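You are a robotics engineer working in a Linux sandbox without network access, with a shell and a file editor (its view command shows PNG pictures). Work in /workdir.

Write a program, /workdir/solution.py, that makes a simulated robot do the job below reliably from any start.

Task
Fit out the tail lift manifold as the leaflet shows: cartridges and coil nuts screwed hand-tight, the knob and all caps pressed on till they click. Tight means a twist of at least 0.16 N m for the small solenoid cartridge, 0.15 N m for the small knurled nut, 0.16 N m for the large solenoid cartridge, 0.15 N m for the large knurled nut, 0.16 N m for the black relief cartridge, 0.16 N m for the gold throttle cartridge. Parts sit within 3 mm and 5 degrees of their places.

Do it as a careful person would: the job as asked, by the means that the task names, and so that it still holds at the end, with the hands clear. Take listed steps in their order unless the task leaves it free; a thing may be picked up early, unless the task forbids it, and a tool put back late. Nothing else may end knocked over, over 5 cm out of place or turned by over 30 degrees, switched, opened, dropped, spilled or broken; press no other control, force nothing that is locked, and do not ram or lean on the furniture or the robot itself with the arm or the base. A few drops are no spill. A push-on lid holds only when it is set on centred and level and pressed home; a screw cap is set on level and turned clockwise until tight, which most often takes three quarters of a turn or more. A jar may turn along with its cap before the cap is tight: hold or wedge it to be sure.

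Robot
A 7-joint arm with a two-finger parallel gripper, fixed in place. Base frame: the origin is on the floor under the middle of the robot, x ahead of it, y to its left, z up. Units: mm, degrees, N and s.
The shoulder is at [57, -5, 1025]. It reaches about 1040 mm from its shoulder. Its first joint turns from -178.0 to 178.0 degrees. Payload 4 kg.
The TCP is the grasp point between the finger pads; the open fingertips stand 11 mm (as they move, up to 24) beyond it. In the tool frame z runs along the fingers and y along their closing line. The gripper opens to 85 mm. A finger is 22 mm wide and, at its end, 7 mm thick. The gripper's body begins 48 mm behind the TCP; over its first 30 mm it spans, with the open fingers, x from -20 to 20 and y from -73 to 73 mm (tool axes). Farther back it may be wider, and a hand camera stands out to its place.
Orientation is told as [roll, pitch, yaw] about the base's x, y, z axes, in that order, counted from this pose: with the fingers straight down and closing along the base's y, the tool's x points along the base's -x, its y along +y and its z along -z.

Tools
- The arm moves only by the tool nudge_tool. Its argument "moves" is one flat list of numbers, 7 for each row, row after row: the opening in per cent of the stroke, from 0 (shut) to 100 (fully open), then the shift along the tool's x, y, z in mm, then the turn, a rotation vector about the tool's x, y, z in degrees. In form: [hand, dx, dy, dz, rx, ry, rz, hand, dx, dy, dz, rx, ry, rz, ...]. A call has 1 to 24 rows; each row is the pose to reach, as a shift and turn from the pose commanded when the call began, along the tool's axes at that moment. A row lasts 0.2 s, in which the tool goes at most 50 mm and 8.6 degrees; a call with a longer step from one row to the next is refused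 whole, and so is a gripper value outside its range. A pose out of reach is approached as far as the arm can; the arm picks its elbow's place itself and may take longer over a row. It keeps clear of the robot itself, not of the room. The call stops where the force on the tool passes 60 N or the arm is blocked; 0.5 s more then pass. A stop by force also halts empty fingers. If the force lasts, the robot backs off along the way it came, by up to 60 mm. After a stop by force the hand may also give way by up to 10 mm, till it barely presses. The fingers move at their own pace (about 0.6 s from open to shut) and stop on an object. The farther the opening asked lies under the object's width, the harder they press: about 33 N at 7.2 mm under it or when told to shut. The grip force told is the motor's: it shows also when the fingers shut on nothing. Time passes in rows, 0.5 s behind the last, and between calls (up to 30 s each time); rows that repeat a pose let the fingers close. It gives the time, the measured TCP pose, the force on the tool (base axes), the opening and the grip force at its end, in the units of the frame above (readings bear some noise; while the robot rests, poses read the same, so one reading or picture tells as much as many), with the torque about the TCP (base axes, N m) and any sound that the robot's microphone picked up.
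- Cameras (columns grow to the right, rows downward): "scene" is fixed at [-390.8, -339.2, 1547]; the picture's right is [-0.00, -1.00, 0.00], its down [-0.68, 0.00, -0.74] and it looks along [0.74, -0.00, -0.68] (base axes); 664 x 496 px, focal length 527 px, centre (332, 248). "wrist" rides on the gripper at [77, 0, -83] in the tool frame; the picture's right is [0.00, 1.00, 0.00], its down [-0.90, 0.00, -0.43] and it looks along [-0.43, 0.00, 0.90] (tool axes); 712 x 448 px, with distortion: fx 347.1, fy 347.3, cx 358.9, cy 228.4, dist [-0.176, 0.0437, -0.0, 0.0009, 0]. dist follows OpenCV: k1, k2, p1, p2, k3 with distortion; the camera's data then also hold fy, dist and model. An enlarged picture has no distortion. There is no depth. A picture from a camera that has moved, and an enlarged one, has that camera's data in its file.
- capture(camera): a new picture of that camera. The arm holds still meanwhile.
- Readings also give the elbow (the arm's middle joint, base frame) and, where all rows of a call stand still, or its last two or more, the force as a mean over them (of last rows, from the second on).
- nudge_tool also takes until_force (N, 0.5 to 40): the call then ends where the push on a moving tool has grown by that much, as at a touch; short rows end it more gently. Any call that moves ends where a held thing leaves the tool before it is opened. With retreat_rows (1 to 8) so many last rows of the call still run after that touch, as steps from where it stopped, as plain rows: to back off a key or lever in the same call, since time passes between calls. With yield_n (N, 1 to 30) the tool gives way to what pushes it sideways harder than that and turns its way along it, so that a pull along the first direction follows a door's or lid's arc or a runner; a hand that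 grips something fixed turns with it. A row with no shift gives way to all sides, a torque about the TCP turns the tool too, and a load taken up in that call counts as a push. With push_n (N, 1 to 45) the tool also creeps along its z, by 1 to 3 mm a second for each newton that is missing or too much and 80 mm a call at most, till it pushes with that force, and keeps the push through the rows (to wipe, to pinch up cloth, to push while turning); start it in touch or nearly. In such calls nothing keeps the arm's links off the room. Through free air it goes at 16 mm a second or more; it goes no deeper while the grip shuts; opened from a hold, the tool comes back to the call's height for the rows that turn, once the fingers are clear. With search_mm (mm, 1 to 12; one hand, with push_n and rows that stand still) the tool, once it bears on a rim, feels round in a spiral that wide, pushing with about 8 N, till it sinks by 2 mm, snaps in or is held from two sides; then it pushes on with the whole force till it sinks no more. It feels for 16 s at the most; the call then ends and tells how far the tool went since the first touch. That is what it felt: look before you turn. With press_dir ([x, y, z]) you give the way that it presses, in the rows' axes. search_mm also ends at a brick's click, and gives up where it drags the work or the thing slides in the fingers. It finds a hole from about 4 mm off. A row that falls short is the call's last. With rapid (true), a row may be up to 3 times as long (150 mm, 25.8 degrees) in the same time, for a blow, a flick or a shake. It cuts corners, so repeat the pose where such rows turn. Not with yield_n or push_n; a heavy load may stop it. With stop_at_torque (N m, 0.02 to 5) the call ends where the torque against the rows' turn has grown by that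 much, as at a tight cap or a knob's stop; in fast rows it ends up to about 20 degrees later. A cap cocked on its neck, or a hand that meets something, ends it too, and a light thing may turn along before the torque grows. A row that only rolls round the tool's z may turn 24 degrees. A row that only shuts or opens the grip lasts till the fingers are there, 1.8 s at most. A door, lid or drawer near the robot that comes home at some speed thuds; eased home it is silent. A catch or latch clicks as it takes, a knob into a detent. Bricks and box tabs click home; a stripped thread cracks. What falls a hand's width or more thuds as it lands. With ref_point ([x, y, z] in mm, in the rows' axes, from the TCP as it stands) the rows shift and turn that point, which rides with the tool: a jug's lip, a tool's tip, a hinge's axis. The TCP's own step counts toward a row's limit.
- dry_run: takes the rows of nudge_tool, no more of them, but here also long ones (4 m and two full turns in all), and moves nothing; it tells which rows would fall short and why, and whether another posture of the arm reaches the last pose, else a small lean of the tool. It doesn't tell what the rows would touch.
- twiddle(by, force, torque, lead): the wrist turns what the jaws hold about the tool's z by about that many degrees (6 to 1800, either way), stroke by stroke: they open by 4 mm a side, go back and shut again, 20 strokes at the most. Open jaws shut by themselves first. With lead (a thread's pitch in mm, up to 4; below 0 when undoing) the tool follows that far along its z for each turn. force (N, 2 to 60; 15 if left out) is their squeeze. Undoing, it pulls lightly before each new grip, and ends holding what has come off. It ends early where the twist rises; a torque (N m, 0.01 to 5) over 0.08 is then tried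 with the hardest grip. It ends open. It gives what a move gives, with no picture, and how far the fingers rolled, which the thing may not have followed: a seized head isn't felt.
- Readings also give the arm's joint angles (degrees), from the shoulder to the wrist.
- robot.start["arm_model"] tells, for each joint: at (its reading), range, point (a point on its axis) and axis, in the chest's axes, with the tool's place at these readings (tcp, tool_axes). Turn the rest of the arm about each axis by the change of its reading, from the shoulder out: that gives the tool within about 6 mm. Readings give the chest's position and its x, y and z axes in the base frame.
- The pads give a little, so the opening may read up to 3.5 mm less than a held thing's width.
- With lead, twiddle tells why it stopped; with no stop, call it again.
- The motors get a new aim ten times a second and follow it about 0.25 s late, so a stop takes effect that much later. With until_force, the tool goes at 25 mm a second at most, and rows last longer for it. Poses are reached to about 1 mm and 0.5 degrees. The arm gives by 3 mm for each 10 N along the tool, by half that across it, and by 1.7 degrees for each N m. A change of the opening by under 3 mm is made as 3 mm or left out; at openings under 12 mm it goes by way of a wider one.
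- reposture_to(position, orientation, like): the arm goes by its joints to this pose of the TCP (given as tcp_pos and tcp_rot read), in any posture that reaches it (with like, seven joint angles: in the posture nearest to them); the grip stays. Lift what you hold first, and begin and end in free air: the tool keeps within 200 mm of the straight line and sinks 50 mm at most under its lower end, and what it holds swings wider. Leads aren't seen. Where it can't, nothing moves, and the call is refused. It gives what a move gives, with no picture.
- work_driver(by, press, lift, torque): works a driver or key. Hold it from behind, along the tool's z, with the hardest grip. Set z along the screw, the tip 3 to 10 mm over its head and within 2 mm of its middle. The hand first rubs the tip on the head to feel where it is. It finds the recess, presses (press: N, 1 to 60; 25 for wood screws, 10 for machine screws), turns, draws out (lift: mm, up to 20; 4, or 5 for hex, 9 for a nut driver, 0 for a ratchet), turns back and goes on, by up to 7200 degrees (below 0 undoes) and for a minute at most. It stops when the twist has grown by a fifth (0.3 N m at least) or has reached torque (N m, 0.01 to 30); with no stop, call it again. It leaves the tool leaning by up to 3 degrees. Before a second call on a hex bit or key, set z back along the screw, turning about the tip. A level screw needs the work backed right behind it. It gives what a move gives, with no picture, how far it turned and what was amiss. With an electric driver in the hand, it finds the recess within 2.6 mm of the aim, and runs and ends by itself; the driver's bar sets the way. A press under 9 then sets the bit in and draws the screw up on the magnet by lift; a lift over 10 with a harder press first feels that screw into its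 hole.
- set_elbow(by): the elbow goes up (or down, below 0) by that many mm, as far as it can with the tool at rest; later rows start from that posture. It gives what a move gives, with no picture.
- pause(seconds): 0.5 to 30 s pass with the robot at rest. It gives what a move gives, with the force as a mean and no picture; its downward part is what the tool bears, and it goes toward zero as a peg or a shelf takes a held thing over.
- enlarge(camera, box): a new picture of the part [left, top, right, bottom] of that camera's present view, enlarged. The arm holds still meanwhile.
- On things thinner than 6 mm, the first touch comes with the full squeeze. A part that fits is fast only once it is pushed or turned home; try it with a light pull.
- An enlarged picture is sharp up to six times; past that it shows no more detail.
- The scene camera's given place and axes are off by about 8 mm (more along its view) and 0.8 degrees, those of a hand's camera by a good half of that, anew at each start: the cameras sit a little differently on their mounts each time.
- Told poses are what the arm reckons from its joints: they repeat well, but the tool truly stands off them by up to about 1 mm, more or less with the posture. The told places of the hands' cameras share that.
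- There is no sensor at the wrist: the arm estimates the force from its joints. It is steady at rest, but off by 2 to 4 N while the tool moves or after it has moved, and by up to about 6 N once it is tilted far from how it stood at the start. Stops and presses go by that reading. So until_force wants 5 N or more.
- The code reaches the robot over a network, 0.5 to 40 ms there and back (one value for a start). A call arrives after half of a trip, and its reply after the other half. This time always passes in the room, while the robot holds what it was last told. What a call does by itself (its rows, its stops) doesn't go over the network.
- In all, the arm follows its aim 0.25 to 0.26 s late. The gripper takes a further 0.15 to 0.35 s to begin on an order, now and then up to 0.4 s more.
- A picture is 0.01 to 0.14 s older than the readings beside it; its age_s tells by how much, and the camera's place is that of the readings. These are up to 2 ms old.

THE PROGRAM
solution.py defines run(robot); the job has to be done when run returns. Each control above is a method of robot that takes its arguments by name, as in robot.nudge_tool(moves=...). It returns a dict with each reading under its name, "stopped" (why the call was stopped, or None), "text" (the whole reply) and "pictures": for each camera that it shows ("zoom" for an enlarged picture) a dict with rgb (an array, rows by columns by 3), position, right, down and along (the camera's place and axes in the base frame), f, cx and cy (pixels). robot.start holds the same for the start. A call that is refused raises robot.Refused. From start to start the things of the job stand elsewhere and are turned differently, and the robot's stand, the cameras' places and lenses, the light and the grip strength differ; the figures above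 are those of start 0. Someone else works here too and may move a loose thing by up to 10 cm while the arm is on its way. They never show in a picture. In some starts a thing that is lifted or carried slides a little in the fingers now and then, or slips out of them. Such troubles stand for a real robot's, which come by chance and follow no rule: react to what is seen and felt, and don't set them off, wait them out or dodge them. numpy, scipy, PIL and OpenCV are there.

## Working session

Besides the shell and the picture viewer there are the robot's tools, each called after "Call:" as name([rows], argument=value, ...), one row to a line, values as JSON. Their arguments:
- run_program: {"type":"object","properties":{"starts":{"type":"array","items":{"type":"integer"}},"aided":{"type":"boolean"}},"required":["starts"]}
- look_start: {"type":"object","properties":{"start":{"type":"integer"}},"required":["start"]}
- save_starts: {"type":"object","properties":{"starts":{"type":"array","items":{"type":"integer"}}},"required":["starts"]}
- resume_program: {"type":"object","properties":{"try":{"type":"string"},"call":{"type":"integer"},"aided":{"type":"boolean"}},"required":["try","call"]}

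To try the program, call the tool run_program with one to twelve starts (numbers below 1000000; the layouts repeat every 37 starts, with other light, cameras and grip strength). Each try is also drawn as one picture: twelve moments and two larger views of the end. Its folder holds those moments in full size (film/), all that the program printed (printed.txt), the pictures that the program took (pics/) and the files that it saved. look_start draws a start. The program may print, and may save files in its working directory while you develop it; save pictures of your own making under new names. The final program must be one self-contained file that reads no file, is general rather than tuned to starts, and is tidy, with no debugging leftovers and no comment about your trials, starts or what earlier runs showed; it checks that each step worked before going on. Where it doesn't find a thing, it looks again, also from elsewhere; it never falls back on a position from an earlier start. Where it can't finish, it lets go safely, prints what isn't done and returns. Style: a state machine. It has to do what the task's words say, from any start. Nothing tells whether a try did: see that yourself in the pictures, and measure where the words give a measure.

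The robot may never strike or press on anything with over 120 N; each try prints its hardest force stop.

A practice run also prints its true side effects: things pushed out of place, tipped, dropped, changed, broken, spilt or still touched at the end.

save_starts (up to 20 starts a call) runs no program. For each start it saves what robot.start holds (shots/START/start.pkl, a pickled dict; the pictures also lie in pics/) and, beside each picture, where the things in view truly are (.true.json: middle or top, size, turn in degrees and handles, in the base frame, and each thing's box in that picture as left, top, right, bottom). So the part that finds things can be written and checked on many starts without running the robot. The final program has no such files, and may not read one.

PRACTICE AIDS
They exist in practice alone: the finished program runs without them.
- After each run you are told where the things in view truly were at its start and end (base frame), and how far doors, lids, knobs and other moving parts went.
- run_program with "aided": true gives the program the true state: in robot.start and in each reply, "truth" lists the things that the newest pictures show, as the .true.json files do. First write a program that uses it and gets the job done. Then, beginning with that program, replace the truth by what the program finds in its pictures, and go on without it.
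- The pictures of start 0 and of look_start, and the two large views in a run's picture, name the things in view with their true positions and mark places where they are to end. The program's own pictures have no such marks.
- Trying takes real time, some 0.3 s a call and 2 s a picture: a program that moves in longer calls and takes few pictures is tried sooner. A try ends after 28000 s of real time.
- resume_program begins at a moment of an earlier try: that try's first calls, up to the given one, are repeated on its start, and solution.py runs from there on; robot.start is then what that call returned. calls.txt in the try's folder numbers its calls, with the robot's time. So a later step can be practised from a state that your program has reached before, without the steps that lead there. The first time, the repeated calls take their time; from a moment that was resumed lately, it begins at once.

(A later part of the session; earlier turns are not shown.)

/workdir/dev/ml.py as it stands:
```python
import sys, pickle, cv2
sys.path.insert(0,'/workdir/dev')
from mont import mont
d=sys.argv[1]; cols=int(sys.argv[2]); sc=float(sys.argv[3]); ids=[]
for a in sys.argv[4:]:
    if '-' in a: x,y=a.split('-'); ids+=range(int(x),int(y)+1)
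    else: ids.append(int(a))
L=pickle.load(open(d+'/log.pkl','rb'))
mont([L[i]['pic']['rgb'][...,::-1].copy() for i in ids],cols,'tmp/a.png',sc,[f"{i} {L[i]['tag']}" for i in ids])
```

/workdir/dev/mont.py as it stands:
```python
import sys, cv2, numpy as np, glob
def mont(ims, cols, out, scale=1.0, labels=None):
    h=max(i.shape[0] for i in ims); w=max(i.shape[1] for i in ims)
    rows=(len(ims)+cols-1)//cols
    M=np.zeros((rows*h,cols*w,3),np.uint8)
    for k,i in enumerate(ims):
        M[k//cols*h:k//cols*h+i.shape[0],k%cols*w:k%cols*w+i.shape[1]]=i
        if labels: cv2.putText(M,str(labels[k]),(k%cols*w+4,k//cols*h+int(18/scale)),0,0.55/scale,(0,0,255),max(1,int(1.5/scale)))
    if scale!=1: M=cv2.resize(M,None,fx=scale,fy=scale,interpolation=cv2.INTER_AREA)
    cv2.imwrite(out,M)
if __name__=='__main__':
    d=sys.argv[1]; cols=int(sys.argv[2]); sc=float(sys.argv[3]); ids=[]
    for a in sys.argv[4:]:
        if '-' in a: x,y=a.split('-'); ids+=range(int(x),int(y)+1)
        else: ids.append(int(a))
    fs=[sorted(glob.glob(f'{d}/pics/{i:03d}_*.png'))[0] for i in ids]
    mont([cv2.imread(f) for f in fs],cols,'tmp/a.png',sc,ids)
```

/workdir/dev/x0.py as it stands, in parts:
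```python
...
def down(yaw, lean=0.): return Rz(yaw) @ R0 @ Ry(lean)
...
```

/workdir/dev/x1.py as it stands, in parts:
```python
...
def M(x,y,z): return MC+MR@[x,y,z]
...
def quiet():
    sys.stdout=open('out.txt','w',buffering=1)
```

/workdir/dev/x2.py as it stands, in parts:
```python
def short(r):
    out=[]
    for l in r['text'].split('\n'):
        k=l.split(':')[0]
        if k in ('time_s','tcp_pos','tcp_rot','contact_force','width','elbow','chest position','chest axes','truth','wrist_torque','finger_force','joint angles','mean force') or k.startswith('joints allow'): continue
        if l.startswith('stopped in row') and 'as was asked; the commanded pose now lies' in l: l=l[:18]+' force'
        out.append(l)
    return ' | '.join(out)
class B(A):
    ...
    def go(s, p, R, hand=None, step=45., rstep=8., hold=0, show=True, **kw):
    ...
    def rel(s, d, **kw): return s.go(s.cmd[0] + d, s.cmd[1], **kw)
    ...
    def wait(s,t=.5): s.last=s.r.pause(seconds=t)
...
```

Call:
resume_program(try="008_start0", call=73, aided=true)

```text
start 0: the program ran to its end; ended at 783 s after 155 calls; force stops 0; side effects: none; picture: runs/009_start0/film.png
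truly, at the start (base frame, mm): small coil spacer middle [725.0, -218.0, 744.0], turned -17.0 degrees; small valve coil middle [474.0, -79.0, 760.0], turned 51.0 degrees; large coil spacer middle [259.0, -325.0, 744.0], turned -66.0 degrees; large valve coil middle [424.0, -181.0, 765.0], turned -57.0 degrees; small solenoid cartridge middle [857.0, -36.0, 753.0], turned -106.0 degrees; small knurled nut middle [330.0, -227.0, 747.0], turned -56.0 degrees; large solenoid cartridge middle [666.0, -283.0, 757.0], turned 60.0 degrees; large knurled nut middle [619.0, -62.0, 747.0], turned -69.0 degrees; black relief cartridge middle [797.0, -149.0, 757.0], turned 62.0 degrees; gold throttle cartridge middle [771.0, 91.0, 753.0], turned -97.0 degrees; orange tamper cap middle [186.0, -514.0, 752.0], turned -162.0 degrees; green throttle knob middle [346.0, -655.0, 749.0], turned -138.0 degrees; red port cap middle [151.0, -335.0, 748.0], turned -37.0 degrees; yellow port cap middle [406.0, -501.0, 748.0], turned -112.0 degrees; yellow port cap middle [236.0, -547.0, 748.0], turned -109.0 degrees; black port cap middle [228.0, -458.0, 748.0], turned -33.0 degrees
truly, at the end (base frame, mm): small coil spacer middle [545.0, -284.0, 827.0], turned -53.0 degrees; small valve coil middle [547.0, -289.0, 851.0], turned -162.0 degrees; large coil spacer middle [259.0, -325.0, 744.0], turned -66.0 degrees; large valve coil middle [424.0, -181.0, 765.0], turned -57.0 degrees; small solenoid cartridge middle [545.0, -284.0, 828.0], turned -45.0 degrees; small knurled nut middle [545.0, -284.0, 878.0], turned 106.0 degrees; large solenoid cartridge middle [666.0, -283.0, 757.0], turned 60.0 degrees; large knurled nut middle [619.0, -62.0, 747.0], turned -69.0 degrees; black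 relief cartridge middle [446.0, -383.0, 814.0], turned 139.0 degrees; gold throttle cartridge middle [397.0, -432.0, 807.0], turned 140.0 degrees; orange tamper cap middle [446.0, -383.0, 842.0], turned -133.0 degrees; green throttle knob middle [397.0, -432.0, 838.0], turned -119.0 degrees; red port cap middle [151.0, -335.0, 748.0], turned -37.0 degrees; yellow port cap middle [406.0, -501.0, 748.0], turned -112.0 degrees; yellow port cap middle [236.0, -547.0, 748.0], turned -109.0 degrees; black port cap middle [228.0, -458.0, 748.0], turned -33.0 degrees
```

```bash
cd /workdir; cat runs/009_start0/out.txt | tr -s ' ' | grep -v '^go.*t [0-9.]*$' | sed 's/ err \[[^]]*\] \[[^]]*\]//' | cut -c1-300 | grep -v '^pic\|chest'; python3 dev/ml.py runs/009_start0 4 .6 2 4-12
```

```text
go [ 545.8 -284. 836.8] F [-1.3, -0.7, 2.7] T [0.12, -0.09, 0.05] w 42.8 ff 0.0 t 281.5 stopped in row 14: force
go [ 566.8 -113.7 775.1] F [0.6, -0.7, 1.4] T [0.13, -0.04, 0.09] w 36.8 ff 32.6 t 301.1 stopped in row 6: force
 truth [([559.0, -109.0, 757.0], -117.0, 80)]
grip [ 548.2 -104. 772.8] F [-1.3, 1.7, 2.5] T [-0.24, 0.43, -0.14] w 36.8 ff 32.5 t 316.9
 truth [([559.0, -108.0, 837.0], -117.0, 80)]
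 truth [([447.0, -383.0, 864.0], 135.0, 0)]
[-66.3, 52.6, 3.6, 73.0, -44.0, 80.6, -47.9]
go [ 436.3 -392.7 834.5] F [-0.9, 1.4, 0.8] T [-0.21, 0.04, -0.1] w 36.8 ff 33.0 t 329.9 stopped in row 18: force
 truth [([446.0, -383.0, 819.0], 135.0, 0)]
 truth [([446.0, -383.0, 819.0], 135.0, 0)]
twiddle [ 445.1 -383.5 835.4] F [1.8, 0.0, 1.1] T [-0.01, 0.34, -0.13] w 52.5 ff 0.1 t 410.1 fingers rolled: 980.0 | strokes: 6
[0.9, -0.4, -54.9] [-17.1, 52.3, 53.6, 84.6, -45.4, 65.8, -155.9]
 truth [([446.0, -383.0, 815.0], -115.0, 0)]
twiddle [ 445.2 -384. 835.2] F [0.0, -0.2, -0.1] T [0.01, 0.06, 0.0] w 48.5 ff 0.0 t 435.3 fingers rolled: 99.0 | strokes: 3 | stopped: the twist at the wrist rose to the torque asked for
[-0.6, 0.0, 79.7] [-32.7, 44.3, 22.0, 83.7, -19.0, 55.2, -40.6]
 truth [([446.0, -383.0, 814.0], 139.0, 0)]
grip [ 726.1 -218.6 765.3] F [-0.1, -0.7, 1.3] T [0.05, 0.09, -0.04] w 24.8 ff 32.7 t 446.9
go [ 545.6 -284. 890.4] F [-0.7, -0.2, 2.0] T [0.03, 0.12, 0.07] w 24.8 ff 32.9 t 455.7 stopped in row 13: force
 truth [([546.0, -283.0, 870.0], -43.0, 0)]
 truth [([545.0, -284.0, 827.0], -44.0, 0)]
grip [473.7 -79.7 784. ] F [-0.2, 0.1, -0.7] T [-0.04, 0.04, 0.01] w 35.2 ff 33.1 t 466.7
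go [ 544.9 -285.3 892.6] F [1.2, -3.0, 0.5] T [0.0, 0.01, 0.08] w 34.0 ff 29.7 t 479.7 stopped in row 16: force
 truth [([548.0, -288.0, 869.0], -152.0, 4)]
 truth [([548.0, -288.0, 851.0], -153.0, 0)]
grip [ 330.5 -226.2 767.9] F [1.8, -0.2, 1.6] T [0.09, 0.4, 0.0] w 26.0 ff 32.7 t 494.6
go [ 545.5 -283.2 911.3] F [0.4, 1.4, 2.4] T [-0.22, 0.24, -0.01] w 26.0 ff 32.7 t 504.4 stopped in row 14: force
 truth [([546.0, -282.0, 891.0], 2.0, 0)]
twiddle [ 544.9 -284.1 910.6] F [0.4, 0.4, 0.8] T [-0.12, 0.11, -0.06] w 39.2 ff 0.0 t 568.6 fingers rolled: 960.0 | strokes: 6
[-0.2, -0.7, -35.2] [-4.7, 47.1, 51.3, 75.0, -36.4, 73.8, -159.1]
 truth [([545.0, -284.0, 884.0], 123.0, 0)]
 truth [([548.0, -288.0, 851.0], -152.0, 0)]
twiddle [ 544.8 -283.9 908.9] F [0.9, 1.0, 1.0] T [-0.14, 0.27, -0.02] w 39.2 ff 0.1 t 640.5 fingers rolled: 900.0 | strokes: 6
[-0.8, -0.2, -35.8] [-4.6, 47.5, 51.3, 74.5, -35.9, 74.2, -160.3]
 truth [([545.0, -284.0, 880.0], -58.0, 0)]
 truth [([548.0, -288.0, 851.0], -152.0, 0)]
twiddle [ 544.8 -284.2 907.5] F [-0.5, -0.9, -0.1] T [0.13, 0.14, 0.03] w 38.8 ff 0.0 t 702.9 fingers rolled: 540.0 | strokes: 6 | stopped: the twist at the wrist rose to the torque asked for
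[0.6, 0.7, 128.5] [-23.9, 40.4, 11.4, 74.0, -7.3, 65.8, -15.9]
 truth [([545.0, -284.0, 878.0], 106.0, 0)]
 truth [([547.0, -289.0, 851.0], -162.0, 0)]
go [ 349.4 -635.2 949.5] F [-1.0, 1.3, 0.0] T [-0.27, -0.1, 0.0] w 46.8 ff 0.1 t 711.9 out of reach, approached as far as the arm can: row 5 (row 5: joint 4 at its end (1 is at the shoulder); short by 8.0 mm and 0.0 degrees)
grip [ 346. -655.1 767.5] F [-1.0, 0.4, 0.6] T [-0.07, -0.02, -0.03] w 28.8 ff 33.2 t 717.8
go [ 397. -432.7 867.2] F [-0.5, 0.3, 2.4] T [0.05, 0.08, 0.1] w 28.8 ff 33.0 t 727.3 stopped in row 16: force
 truth [([398.0, -432.0, 849.0], -119.0, 0)]
go [ 396.3 -432.4 857.2] F [-1.9, 1.8, 2.0] T [-0.15, -0.11, 0.02] w 28.8 ff 32.4 t 732.7 stopped in row 24: force
 truth [([397.0, -432.0, 839.0], -119.0, 0)]
 truth [([397.0, -432.0, 839.0], -119.0, 0)]
go [ 396.6 -432.2 872. ] F [-2.8, 3.0, 5.1] T [-0.25, 0.03, -0.02] w 0.0 ff 23.0 t 741.4 heard: snap | stopped in row 17: force
 truth [([397.0, -432.0, 838.0], -119.0, 0)]
grip [ 172.8 -519. 765.1] F [-0.9, 1.2, 1.2] T [-0.24, 0.22, -0.15] w 24.0 ff 32.4 t 751.9
 truth [([445.0, -383.0, 886.0], -133.0, 1)]
go [ 436.7 -392.5 855.5] F [-0.1, 1.5, 1.3] T [-0.45, 0.05, -0.12] w 24.0 ff 32.6 t 768.1 heard: snap | stopped in row 2: force
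 truth [([446.0, -383.0, 842.0], -133.0, 0)]
 truth [([446.0, -383.0, 842.0], -133.0, 0)]
 truth [([446.0, -383.0, 842.0], -133.0, 0)]
```

View /workdir/tmp/a.png

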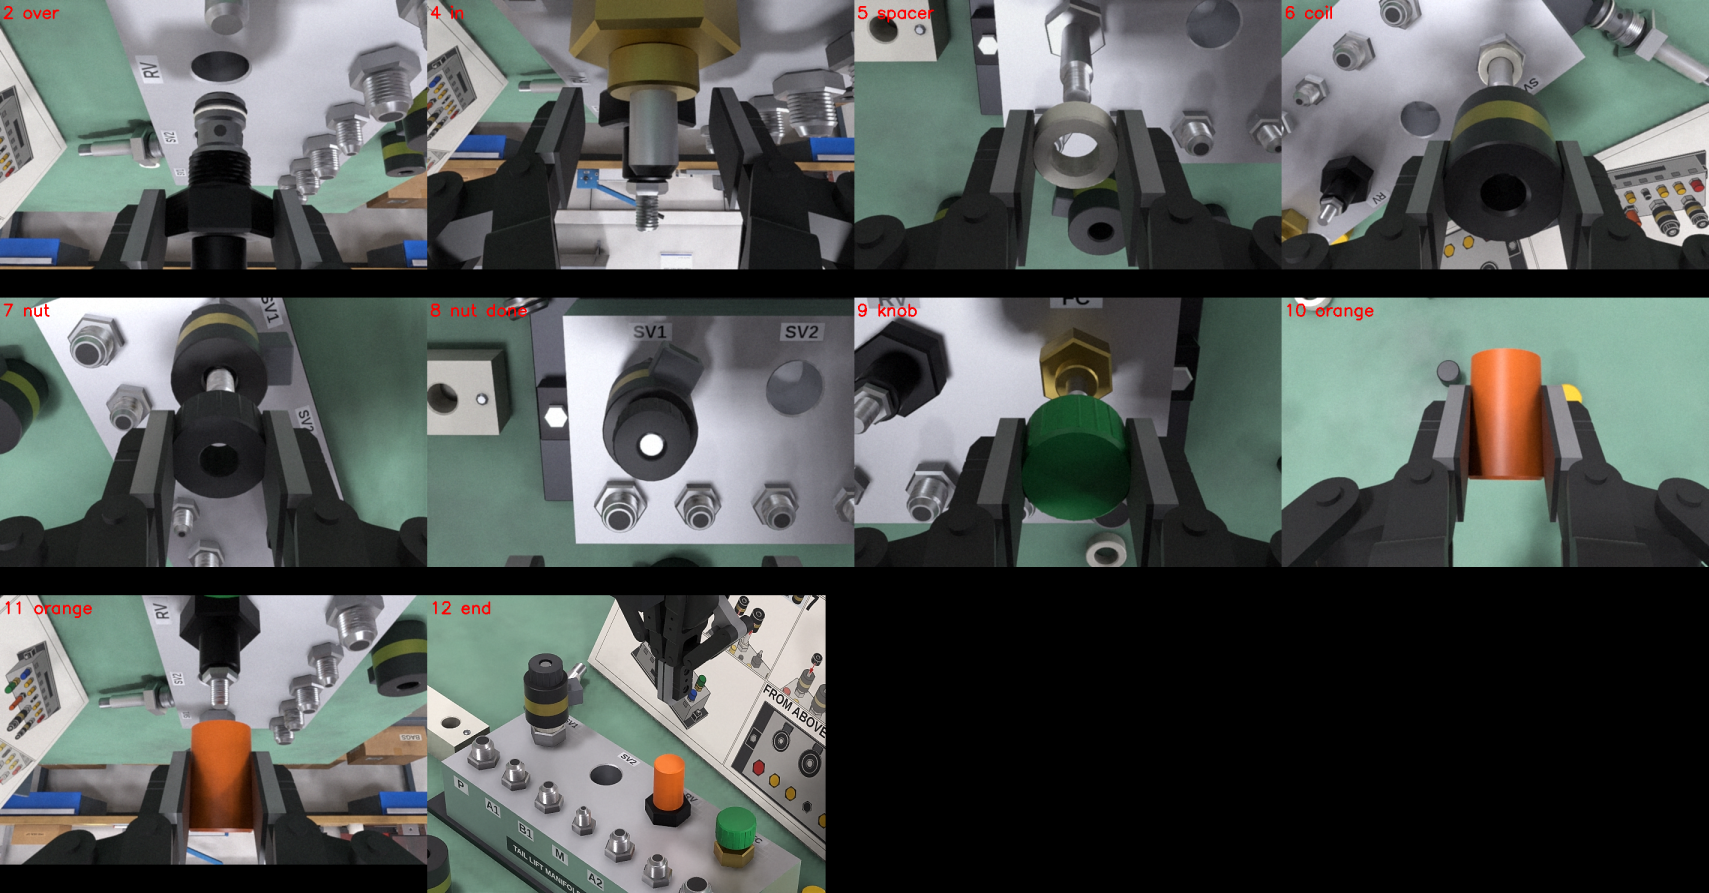

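```bash
cd /workdir; cat dev/x0.py dev/x1.py dev/x2.py dev/x3.py > solution.py; cat >> solution.py <<'EOF'
def sweep(a,n,p,yaw0,angles,others=()):
    for d in angles:
        a.go(p,down(yaw0-d),step=10,rstep=2,hold=2,show=False); t=a.r.capture(camera='wrist')['truth']
        print(d,a.last['tcp_rot'][2],a.last['wrist_torque'][2],a.last['width'],[x['yaw'] for x in t if x['name'] in (n,)+others],short(a.last))
def run(robot):
    quiet(); a=B(robot); a.hand=55
    n='small knurled nut'; R=down(135); p=M(-105,25.4,66+24)
    a.go(p+[0,0,60],R,hand=55); a.go(p,R); a.go(p,R,hand=0); a.wait()
    o=('small valve coil','small solenoid cartridge')
    sweep(a,n,p,135,[-5,-15,-30,-60,-50,-40,-35,-30,-25,-20,-15,-10,-5,0,5,10,15,20,30],o)
    a.rel([0,0,0],hand=55); a.rel([0,0,60])
    n='gold throttle cartridge'; R=down(140); p=M(105,25.4,3+24)
    a.go(p+[0,0,120],R,hand=55); a.go(p,R); a.go(p,R,hand=0); a.wait()
    sweep(a,n,p,140,[-5,-15,-30,-60,-50,-40,-35,-30,-25,-20,-15,-10,-5,0,5,10,15,20,25,30,40,50,60,70])
EOF
```

```text
(no output)
```

```bash
cd /workdir; grep -n twiddle runs/009_start0/calls.txt; sed -n '176,186p' runs/009_start0/calls.txt
```

```text
29:29 89.8 s twiddle
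31:31 129.7 s twiddle
65:65 215.6 s twiddle
67:67 268.5 s twiddle
119:119 410.1 s twiddle
121:121 435.3 s twiddle
168:168 568.6 s twiddle
171:171 640.5 s twiddle
174:174 702.9 s twiddle
176 702.9 s capture
177 704.6 s nudge_tool
178 705.9 s nudge_tool
179 707.2 s nudge_tool
180 707.2 s enlarge
181 709.6 s nudge_tool
182 711.9 s nudge_tool
183 713.4 s nudge_tool
184 715.1 s nudge_tool
185 716.8 s nudge_tool
186 717.8 s pause
```

Call:
resume_program(try="009_start0", call=180, aided=true)

```text
start 0: the program ran to its end; ended at 801 s after 97 calls; force stops 0; side effects: mf flow is still touched; picture: runs/010_start0/film.png
truly, at the start (base frame, mm): small coil spacer middle [725.0, -218.0, 744.0], turned -17.0 degrees; small valve coil middle [474.0, -79.0, 760.0], turned 51.0 degrees; large coil spacer middle [259.0, -325.0, 744.0], turned -66.0 degrees; large valve coil middle [424.0, -181.0, 765.0], turned -57.0 degrees; small solenoid cartridge middle [857.0, -36.0, 753.0], turned -106.0 degrees; small knurled nut middle [330.0, -227.0, 747.0], turned -56.0 degrees; large solenoid cartridge middle [666.0, -283.0, 757.0], turned 60.0 degrees; large knurled nut middle [619.0, -62.0, 747.0], turned -69.0 degrees; black relief cartridge middle [797.0, -149.0, 757.0], turned 62.0 degrees; gold throttle cartridge middle [771.0, 91.0, 753.0], turned -97.0 degrees; orange tamper cap middle [186.0, -514.0, 752.0], turned -162.0 degrees; green throttle knob middle [346.0, -655.0, 749.0], turned -138.0 degrees; red port cap middle [151.0, -335.0, 748.0], turned -37.0 degrees; yellow port cap middle [406.0, -501.0, 748.0], turned -112.0 degrees; yellow port cap middle [236.0, -547.0, 748.0], turned -109.0 degrees; black port cap middle [228.0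, -458.0, 748.0], turned -33.0 degrees
truly, at the end (base frame, mm): small valve coil middle [547.0, -289.0, 851.0], turned -163.0 degrees; large coil spacer middle [259.0, -325.0, 744.0], turned -66.0 degrees; large valve coil middle [424.0, -181.0, 765.0], turned -57.0 degrees; small solenoid cartridge middle [545.0, -284.0, 828.0], turned -45.0 degrees; small knurled nut middle [545.0, -284.0, 878.0], turned 86.0 degrees; large solenoid cartridge middle [666.0, -283.0, 757.0], turned 60.0 degrees; large knurled nut middle [619.0, -62.0, 747.0], turned -69.0 degrees; black relief cartridge middle [446.0, -383.0, 814.0], turned 139.0 degrees; gold throttle cartridge middle [397.0, -432.0, 807.0], turned 135.0 degrees; orange tamper cap middle [186.0, -514.0, 752.0], turned -162.0 degrees; green throttle knob middle [346.0, -655.0, 749.0], turned -138.0 degrees; red port cap middle [151.0, -335.0, 748.0], turned -37.0 degrees; yellow port cap middle [406.0, -501.0, 748.0], turned -112.0 degrees; yellow port cap middle [236.0, -547.0, 748.0], turned -109.0 degrees; black port cap middle [228.0, -458.0, 748.0], turned -33.0 degrees; yellow port cap middle [138.0, -643.0, 748.0], turned -171.0 degrees
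```

```bash
cd /workdir; cat runs/010_start0/out.txt | grep -v '^go'
```

```text
-5 139.8 -0.11 26.8 [-162.0, -45.0, 111.0] 
-15 150.0 -0.08 26.8 [-162.0, -45.0, 121.0] 
-30 164.9 -0.04 26.8 [-162.0, -45.0, 136.0] 
-60 -164.9 -0.22 26.5 [-162.0, -45.0, 170.0] 
-50 -174.9 -0.1 26.0 [-162.0, -45.0, 160.0] 
-40 175.1 -0.16 26.0 [-162.0, -45.0, 151.0] 
-35 170.1 -0.12 26.0 [-162.0, -45.0, 146.0] 
-30 165.0 -0.08 26.0 [-162.0, -45.0, 141.0] 
-25 160.3 -0.08 26.0 [-162.0, -45.0, 136.0] 
-20 155.0 -0.12 26.0 [-162.0, -45.0, 131.0] 
-15 150.2 -0.02 26.0 [-162.0, -45.0, 126.0] 
-10 145.3 -0.03 26.0 [-162.0, -45.0, 121.0] 
-5 140.1 0.03 26.0 [-162.0, -45.0, 116.0] 
0 135.3 0.12 26.0 [-162.0, -45.0, 112.0] 
5 130.6 0.14 26.0 [-163.0, -45.0, 107.0] 
10 125.6 0.18 26.0 [-163.0, -45.0, 103.0] 
15 120.7 0.19 26.0 [-163.0, -45.0, 98.0] 
20 116.0 0.21 26.0 [-163.0, -45.0, 94.0] 
30 106.2 0.58 26.5 [-163.0, -45.0, 86.0] 
-5 144.6 -0.27 27.2 [144.0] 
-15 154.9 -0.13 27.2 [154.0] 
-30 170.0 -0.13 27.2 [169.0] 
-60 -160.2 0.02 27.2 [-161.0] 
-50 -169.6 -0.07 27.2 [-170.0] 
-40 -179.6 -0.04 27.2 [180.0] 
-35 175.1 0.0 27.2 [175.0] 
-30 170.4 -0.02 27.2 [170.0] 
-25 165.4 -0.02 27.2 [165.0] 
-20 160.4 0.01 27.2 [160.0] 
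-15 155.6 0.06 27.2 [155.0] 
-10 150.5 0.18 27.2 [150.0] 
-5 145.7 0.15 27.2 [145.0] 
0 140.9 0.33 26.8 [141.0] 
5 135.6 0.29 26.8 [135.0] 
10 132.0 0.79 27.5 [135.0] 
15 126.7 0.6 28.8 [135.0] 
20 121.6 0.58 29.5 [135.0] 
25 116.4 0.48 30.5 [135.0] 
30 111.0 0.33 30.8 [135.0] 
40 101.0 0.31 31.2 [135.0] 
50 90.5 -0.02 30.0 [135.0] 
60 79.9 -0.25 28.0 [135.0] 
70 71.6 0.87 27.5 [135.0] 
```

```bash
cd /workdir; mkdir -p src; cat > src/a_base.py <<'EOF'
"""Fit out the tail lift manifold in the order of its leaflet.

Lengths are in mm, angles in degrees, forces in N and torques in N m.  A pose is a 4 x 4 matrix in the base
frame.  A part's own frame has z along its axis and its origin at the end that goes on first.  The manifold's
frame lies in the middle of its top face, x from port P to port T and y towards the leaflet.
"""
from dataclasses import dataclass, field
from functools import lru_cache

import cv2
import numpy as np
from scipy.ndimage import gaussian_filter1d
from scipy.optimize import least_squares
from scipy.spatial.transform import Rotation, Slerp

UP = np.array([0., 0., 1.])


# ---------------------------------------------------------------- poses

def rot(axis, angle):
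    return Rotation.from_euler(axis, angle, degrees=True).as_matrix()


def pose(position=(0, 0, 0), axes=np.eye(3)):
    out = np.eye(4)
    out[:3, :3], out[:3, 3] = axes, position
    return out


def twist(six):
    """The pose for a shift and a rotation vector."""
    return pose(six[:3], Rotation.from_rotvec(six[3:6], degrees=True).as_matrix())


def untwist(frame):
    return np.r_[frame[:3, 3], Rotation.from_matrix(frame[:3, :3]).as_rotvec(degrees=True)]


def inverse(frame):
    return pose(-frame[:3, :3].T @ frame[:3, 3], frame[:3, :3].T)


def carry(frame, points):
    return np.asarray(points, float) @ frame[:3, :3].T + frame[:3, 3]


def shifted(frame, shift):
    return pose(frame[:3, 3] + shift, frame[:3, :3])


def unit(vector):
    return vector / (np.linalg.norm(vector, axis=-1, keepdims=True) + 1e-12)


def heading(vector):
    return float(np.degrees(np.arctan2(vector[1], vector[0])))


def wrap(angle):
    return (angle + 180) % 360 - 180


def tilt_of(frame):
    return float(np.degrees(np.arccos(np.clip(frame[2, 2], -1, 1))))


def downward(yaw, lean=0.):
    """Tool axes: fingers down, turned by yaw, then leant about their closing line (above 0: camera side up)."""
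    return rot('z', yaw) @ np.diag([-1., 1., -1.]) @ rot('y', lean)


def circle(radius, z=0., count=24, centre=(0, 0)):
    angle = np.linspace(0, 2 * np.pi, count, endpoint=False)
    return np.c_[centre[0] + radius * np.cos(angle), centre[1] + radius * np.sin(angle), np.full(count, float(z))]


EOF
cat > src/c_view.py <<'EOF'
# ---------------------------------------------------------------- pictures

class View:
    """One picture with its camera; fix is the camera's true pose in the frame of its told pose."""

    def __init__(self, picture, fix=np.eye(4), gains=np.ones(3)):
        self.rgb = np.asarray(picture['rgb'], np.float32) * np.float32(gains)
        self.size = np.array(self.rgb.shape[1::-1])
        axes = np.array([picture['right'], picture['down'], picture['along']], float).T
        self.told = pose(picture['position'], Rotation.from_matrix(axes).as_matrix())
        self.frame = self.told @ fix
        self.focal = np.array([picture['f'], picture.get('fy', picture['f'])], float)
        self.centre = np.array([picture['cx'], picture['cy']], float)
        self.dist = np.array(picture.get('dist', np.zeros(5)), float)

    @property
    def eye(self):
        return self.frame[:3, 3]

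    def project(self, points, frame=None):
        local = carry(inverse(self.frame if frame is None else frame), points)
        flat = np.clip(local[..., :2] / np.maximum(local[..., 2:], 1.), -1.9, 1.9)
        if self.dist.any():
            k1, k2, p1, p2, _ = self.dist
            x, y, r2 = flat[..., 0], flat[..., 1], (flat ** 2).sum(-1)
            gain = 1 + k1 * r2 + k2 * r2 * r2
            flat = np.stack([x * gain + 2 * p1 * x * y + p2 * (r2 + 2 * x * x),
                             y * gain + 2 * p2 * x * y + p1 * (r2 + 2 * y * y)], -1)
        return flat * self.focal + self.centre

    def rays(self, pixels):
        flat = (np.atleast_2d(pixels) - self.centre) / self.focal
        if self.dist.any():
            flat = cv2.undistortPointsIter(flat[:, None], np.eye(3), self.dist, None, None, (3, 30, 1e-8))[:, 0]
        return np.c_[flat, np.ones(len(flat))] @ self.frame[:3, :3].T

    def on_level(self, pixels, z):
        rays = self.rays(pixels)
        return self.eye + rays * (z - self.eye[2]) / np.minimum(rays[:, 2:], -1e-3)

    def scale(self, point):
        """Pixels for each mm at that point."""
        return self.focal[0] / max((point - self.eye) @ self.frame[:3, 2], 1.)

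    def contains(self, pixels, border=1.):
        return ((pixels >= border) & (pixels <= self.size - 1 - border)).all(-1)

    def plan(self, frame, xs, ys):
        """The picture laid on the x-y plane of a frame, and the mask of what it covers."""
        x, y = np.meshgrid(xs, ys)
        pixels = self.project(carry(frame, np.stack([x, y, 0 * x], -1)))
        return sample(self.rgb, pixels), self.contains(pixels)


def sample(image, pixels):
    pixels = np.asarray(pixels, np.float32)
    return cv2.remap(image, pixels[..., 0], pixels[..., 1], cv2.INTER_LINEAR, borderMode=cv2.BORDER_REPLICATE)


def greenness(rgb):
    return np.log((rgb[..., 1] + 12) / np.sqrt((rgb[..., 0] + 12) * (rgb[..., 2] + 12)))


EOF
cat > tmp/find.py <<'EOF'
exec(open('src/a_base.py').read()+open('src/c_view.py').read())
import pickle,time,sys
sys.path.insert(0,'dev'); from mont import mont
BLOCK=(290,120,68); BORES=[(-105,10.),(-35,13.7),(35,11.6),(105,8.5)]; BORE_Y=25.5; PORT_Y=-34.3
def template(step=4.):
    x,y=np.meshgrid(np.arange(-188,189,step),np.arange(-188,189,step))
    return x,y
def candidates(view,z,step=4.):
    xs=ys=np.arange(-1000,1000,step); xs=np.arange(-500,1100,step)
    rgb,ok=view.plan(pose((0,0,z)),xs,ys)
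    light=np.log(rgb.mean(2)+20); green=np.clip(greenness(rgb),0,.2)/.2
    spots=cv2.GaussianBlur(light,(0,0),1.)-cv2.morphologyEx(cv2.GaussianBlur(light,(0,0),1.),cv2.MORPH_CLOSE,cv2.getStructuringElement(2,(11,11)))
    spots=np.clip(-spots/.4,0,1).astype(np.float32)
    plain=((1-spots)*(1-green)*ok*(rgb.mean(2)>70)).astype(np.float32); spots=spots*ok; green=(green*ok).astype(np.float32)
    Y,X=np.nonzero(cv2.blur(plain,(15,15))>.4); X=xs[X]; Y=ys[Y]; keep=np.hypot(X,Y)<900; X=X[keep];Y=Y[keep]
    def at(img,pts,yaw):
        p=np.array(pts,float)@rot('z',yaw)[:2,:2].T
        return img[np.clip(np.rint((Y[:,None]+p[:,1]-ys[0])/step).astype(int),0,len(ys)-1),np.clip(np.rint((X[:,None]+p[:,0]-xs[0])/step).astype(int),0,len(xs)-1)].mean(1)
    best=[]
    for yaw in range(0,360,3):
        s=at(spots,[(x,BORE_Y) for x,r in BORES],yaw)*at(plain,[(x,y) for x in (-134,-70,0,70,134) for y in (12,32,50)],yaw)**2*(.3+at(spots,[(x,PORT_Y) for x in range(-120,121,40)],yaw))*(.3+at(green,[(x,y) for x in (-120,-40,40,120) for y in (-85,78)],yaw))
        i=s.argmax(); best.append((s[i],X[i],Y[i],yaw))
    return sorted(best)[::-1]
if __name__=='__main__':
  out={}; ims=[]
  for s in range(37):
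    d=pickle.load(open(f'shots/{s}/start.pkl','rb')); v=View(d['pictures']['scene']); t=time.time()
    b=candidates(v,808); other=[c for c in b if abs(wrap(c[3]-b[0][3]))>15 or np.hypot(c[1]-b[0][1],c[2]-b[0][2])>40][0]
    print(s,np.round(b[0],2),round(other[0],2),int(np.hypot(b[0][1]-57,b[0][2])),int(heading([b[0][1]-57,b[0][2]])-b[0][3]+360)%360,round(time.time()-t,1))
    out[s]=b[0]; F=pose((b[0][1],b[0][2],750),rot('z',b[0][3]))
    ims.append(v.plan(F,np.arange(-600,500,3.5),np.arange(330,-250,-3.5))[0][...,::-1].astype(np.uint8))
  pickle.dump(out,open('tmp/man.pkl','wb')); mont(ims[:36],6,'tmp/a.png',1,list(range(36)))
EOF
python3 tmp/find.py
```

```text
0 [   1.37  424.   -344.    225.  ] 0.45 503 91 3.8
1 [   1.38  456.   -380.    225.  ] 0.46 551 91 4.3
2 [   1.34  404.   -368.    225.  ] 0.38 505 88 1.6
3 [   0.88  456.   -424.    225.  ] 0.42 582 88 5.2
4 [   1.37  376.   -428.    225.  ] 0.5 533 81 5.5
5 [   1.23  384.   -472.    222.  ] 0.61 574 82 5.1
6 [   1.38  376.   -384.    225.  ] 0.43 499 84 3.0
7 [   0.95  352.   -356.    225.  ] 0.35 462 84 3.9
8 [   1.51  392.   -376.    225.  ] 0.62 503 86 3.3
9 [   1.33  348.   -348.    225.  ] 0.43 453 84 3.8
10 [   1.15  344.   -388.    225.  ] 0.42 482 81 4.3
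11 [   0.86  444.   -344.    225.  ] 0.41 517 93 4.8
12 [  1. 496. -84. 270.] 0.39 446 79 5.1
13 [   1.11  412.   -376.    222.  ] 0.63 517 91 3.8
14 [   1.17  340.   -472.    225.  ] 0.47 550 75 4.6
15 [   1.48  460.   -416.    225.  ] 0.46 579 89 3.2
16 [   1.47  388.   -332.    225.  ] 0.43 468 89 4.9
17 [  0.98 568.    80.   270.  ] 0.5 517 98 3.1
18 [   0.92  408.   -280.    222.  ] 0.35 449 99 3.6
19 [  1.14 612.    88.   270.  ] 0.53 561 99 2.2
20 [   1.42  456.   -268.    225.  ] 0.48 480 101 4.5
21 [  1.26 616.    68.   273.  ] 0.47 563 93 2.6
22 [   1.21  300.   -420.    225.  ] 0.58 485 75 5.6
23 [   1.23  432.   -352.    225.  ] 0.4 514 91 4.6
24 [   1.33  428.   -296.    222.  ] 0.51 474 99 4.9
25 [   1.52  384.   -344.    225.  ] 0.47 474 88 5.4
26 [  1.01 528.   264.   315.  ] 0.32 539 74 2.2
27 [   1.2  412.  -448.   228. ] 0.55 571 80 4.7
28 [   1.41  456.   -400.    225.  ] 0.56 564 89 4.2
29 [   0.88  444.   -336.    225.  ] 0.45 512 94 3.2
30 [   1.01  460.   -340.    228.  ] 0.42 527 91 4.6
31 [  0.76 568.   216.   270.  ] 0.33 554 112 4.2
32 [   0.84  388.   -416.    225.  ] 0.4 531 83 4.4
33 [   1.4  452.  -328.   225. ] 0.49 513 95 3.3
34 [   1.08  508.   -316.    225.  ] 0.34 550 99 5.3
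35 [   1.27  384.   -428.    225.  ] 0.35 538 82 3.2
36 [   1.3  484.  -292.   225. ] 0.3 517 100 2.8
```

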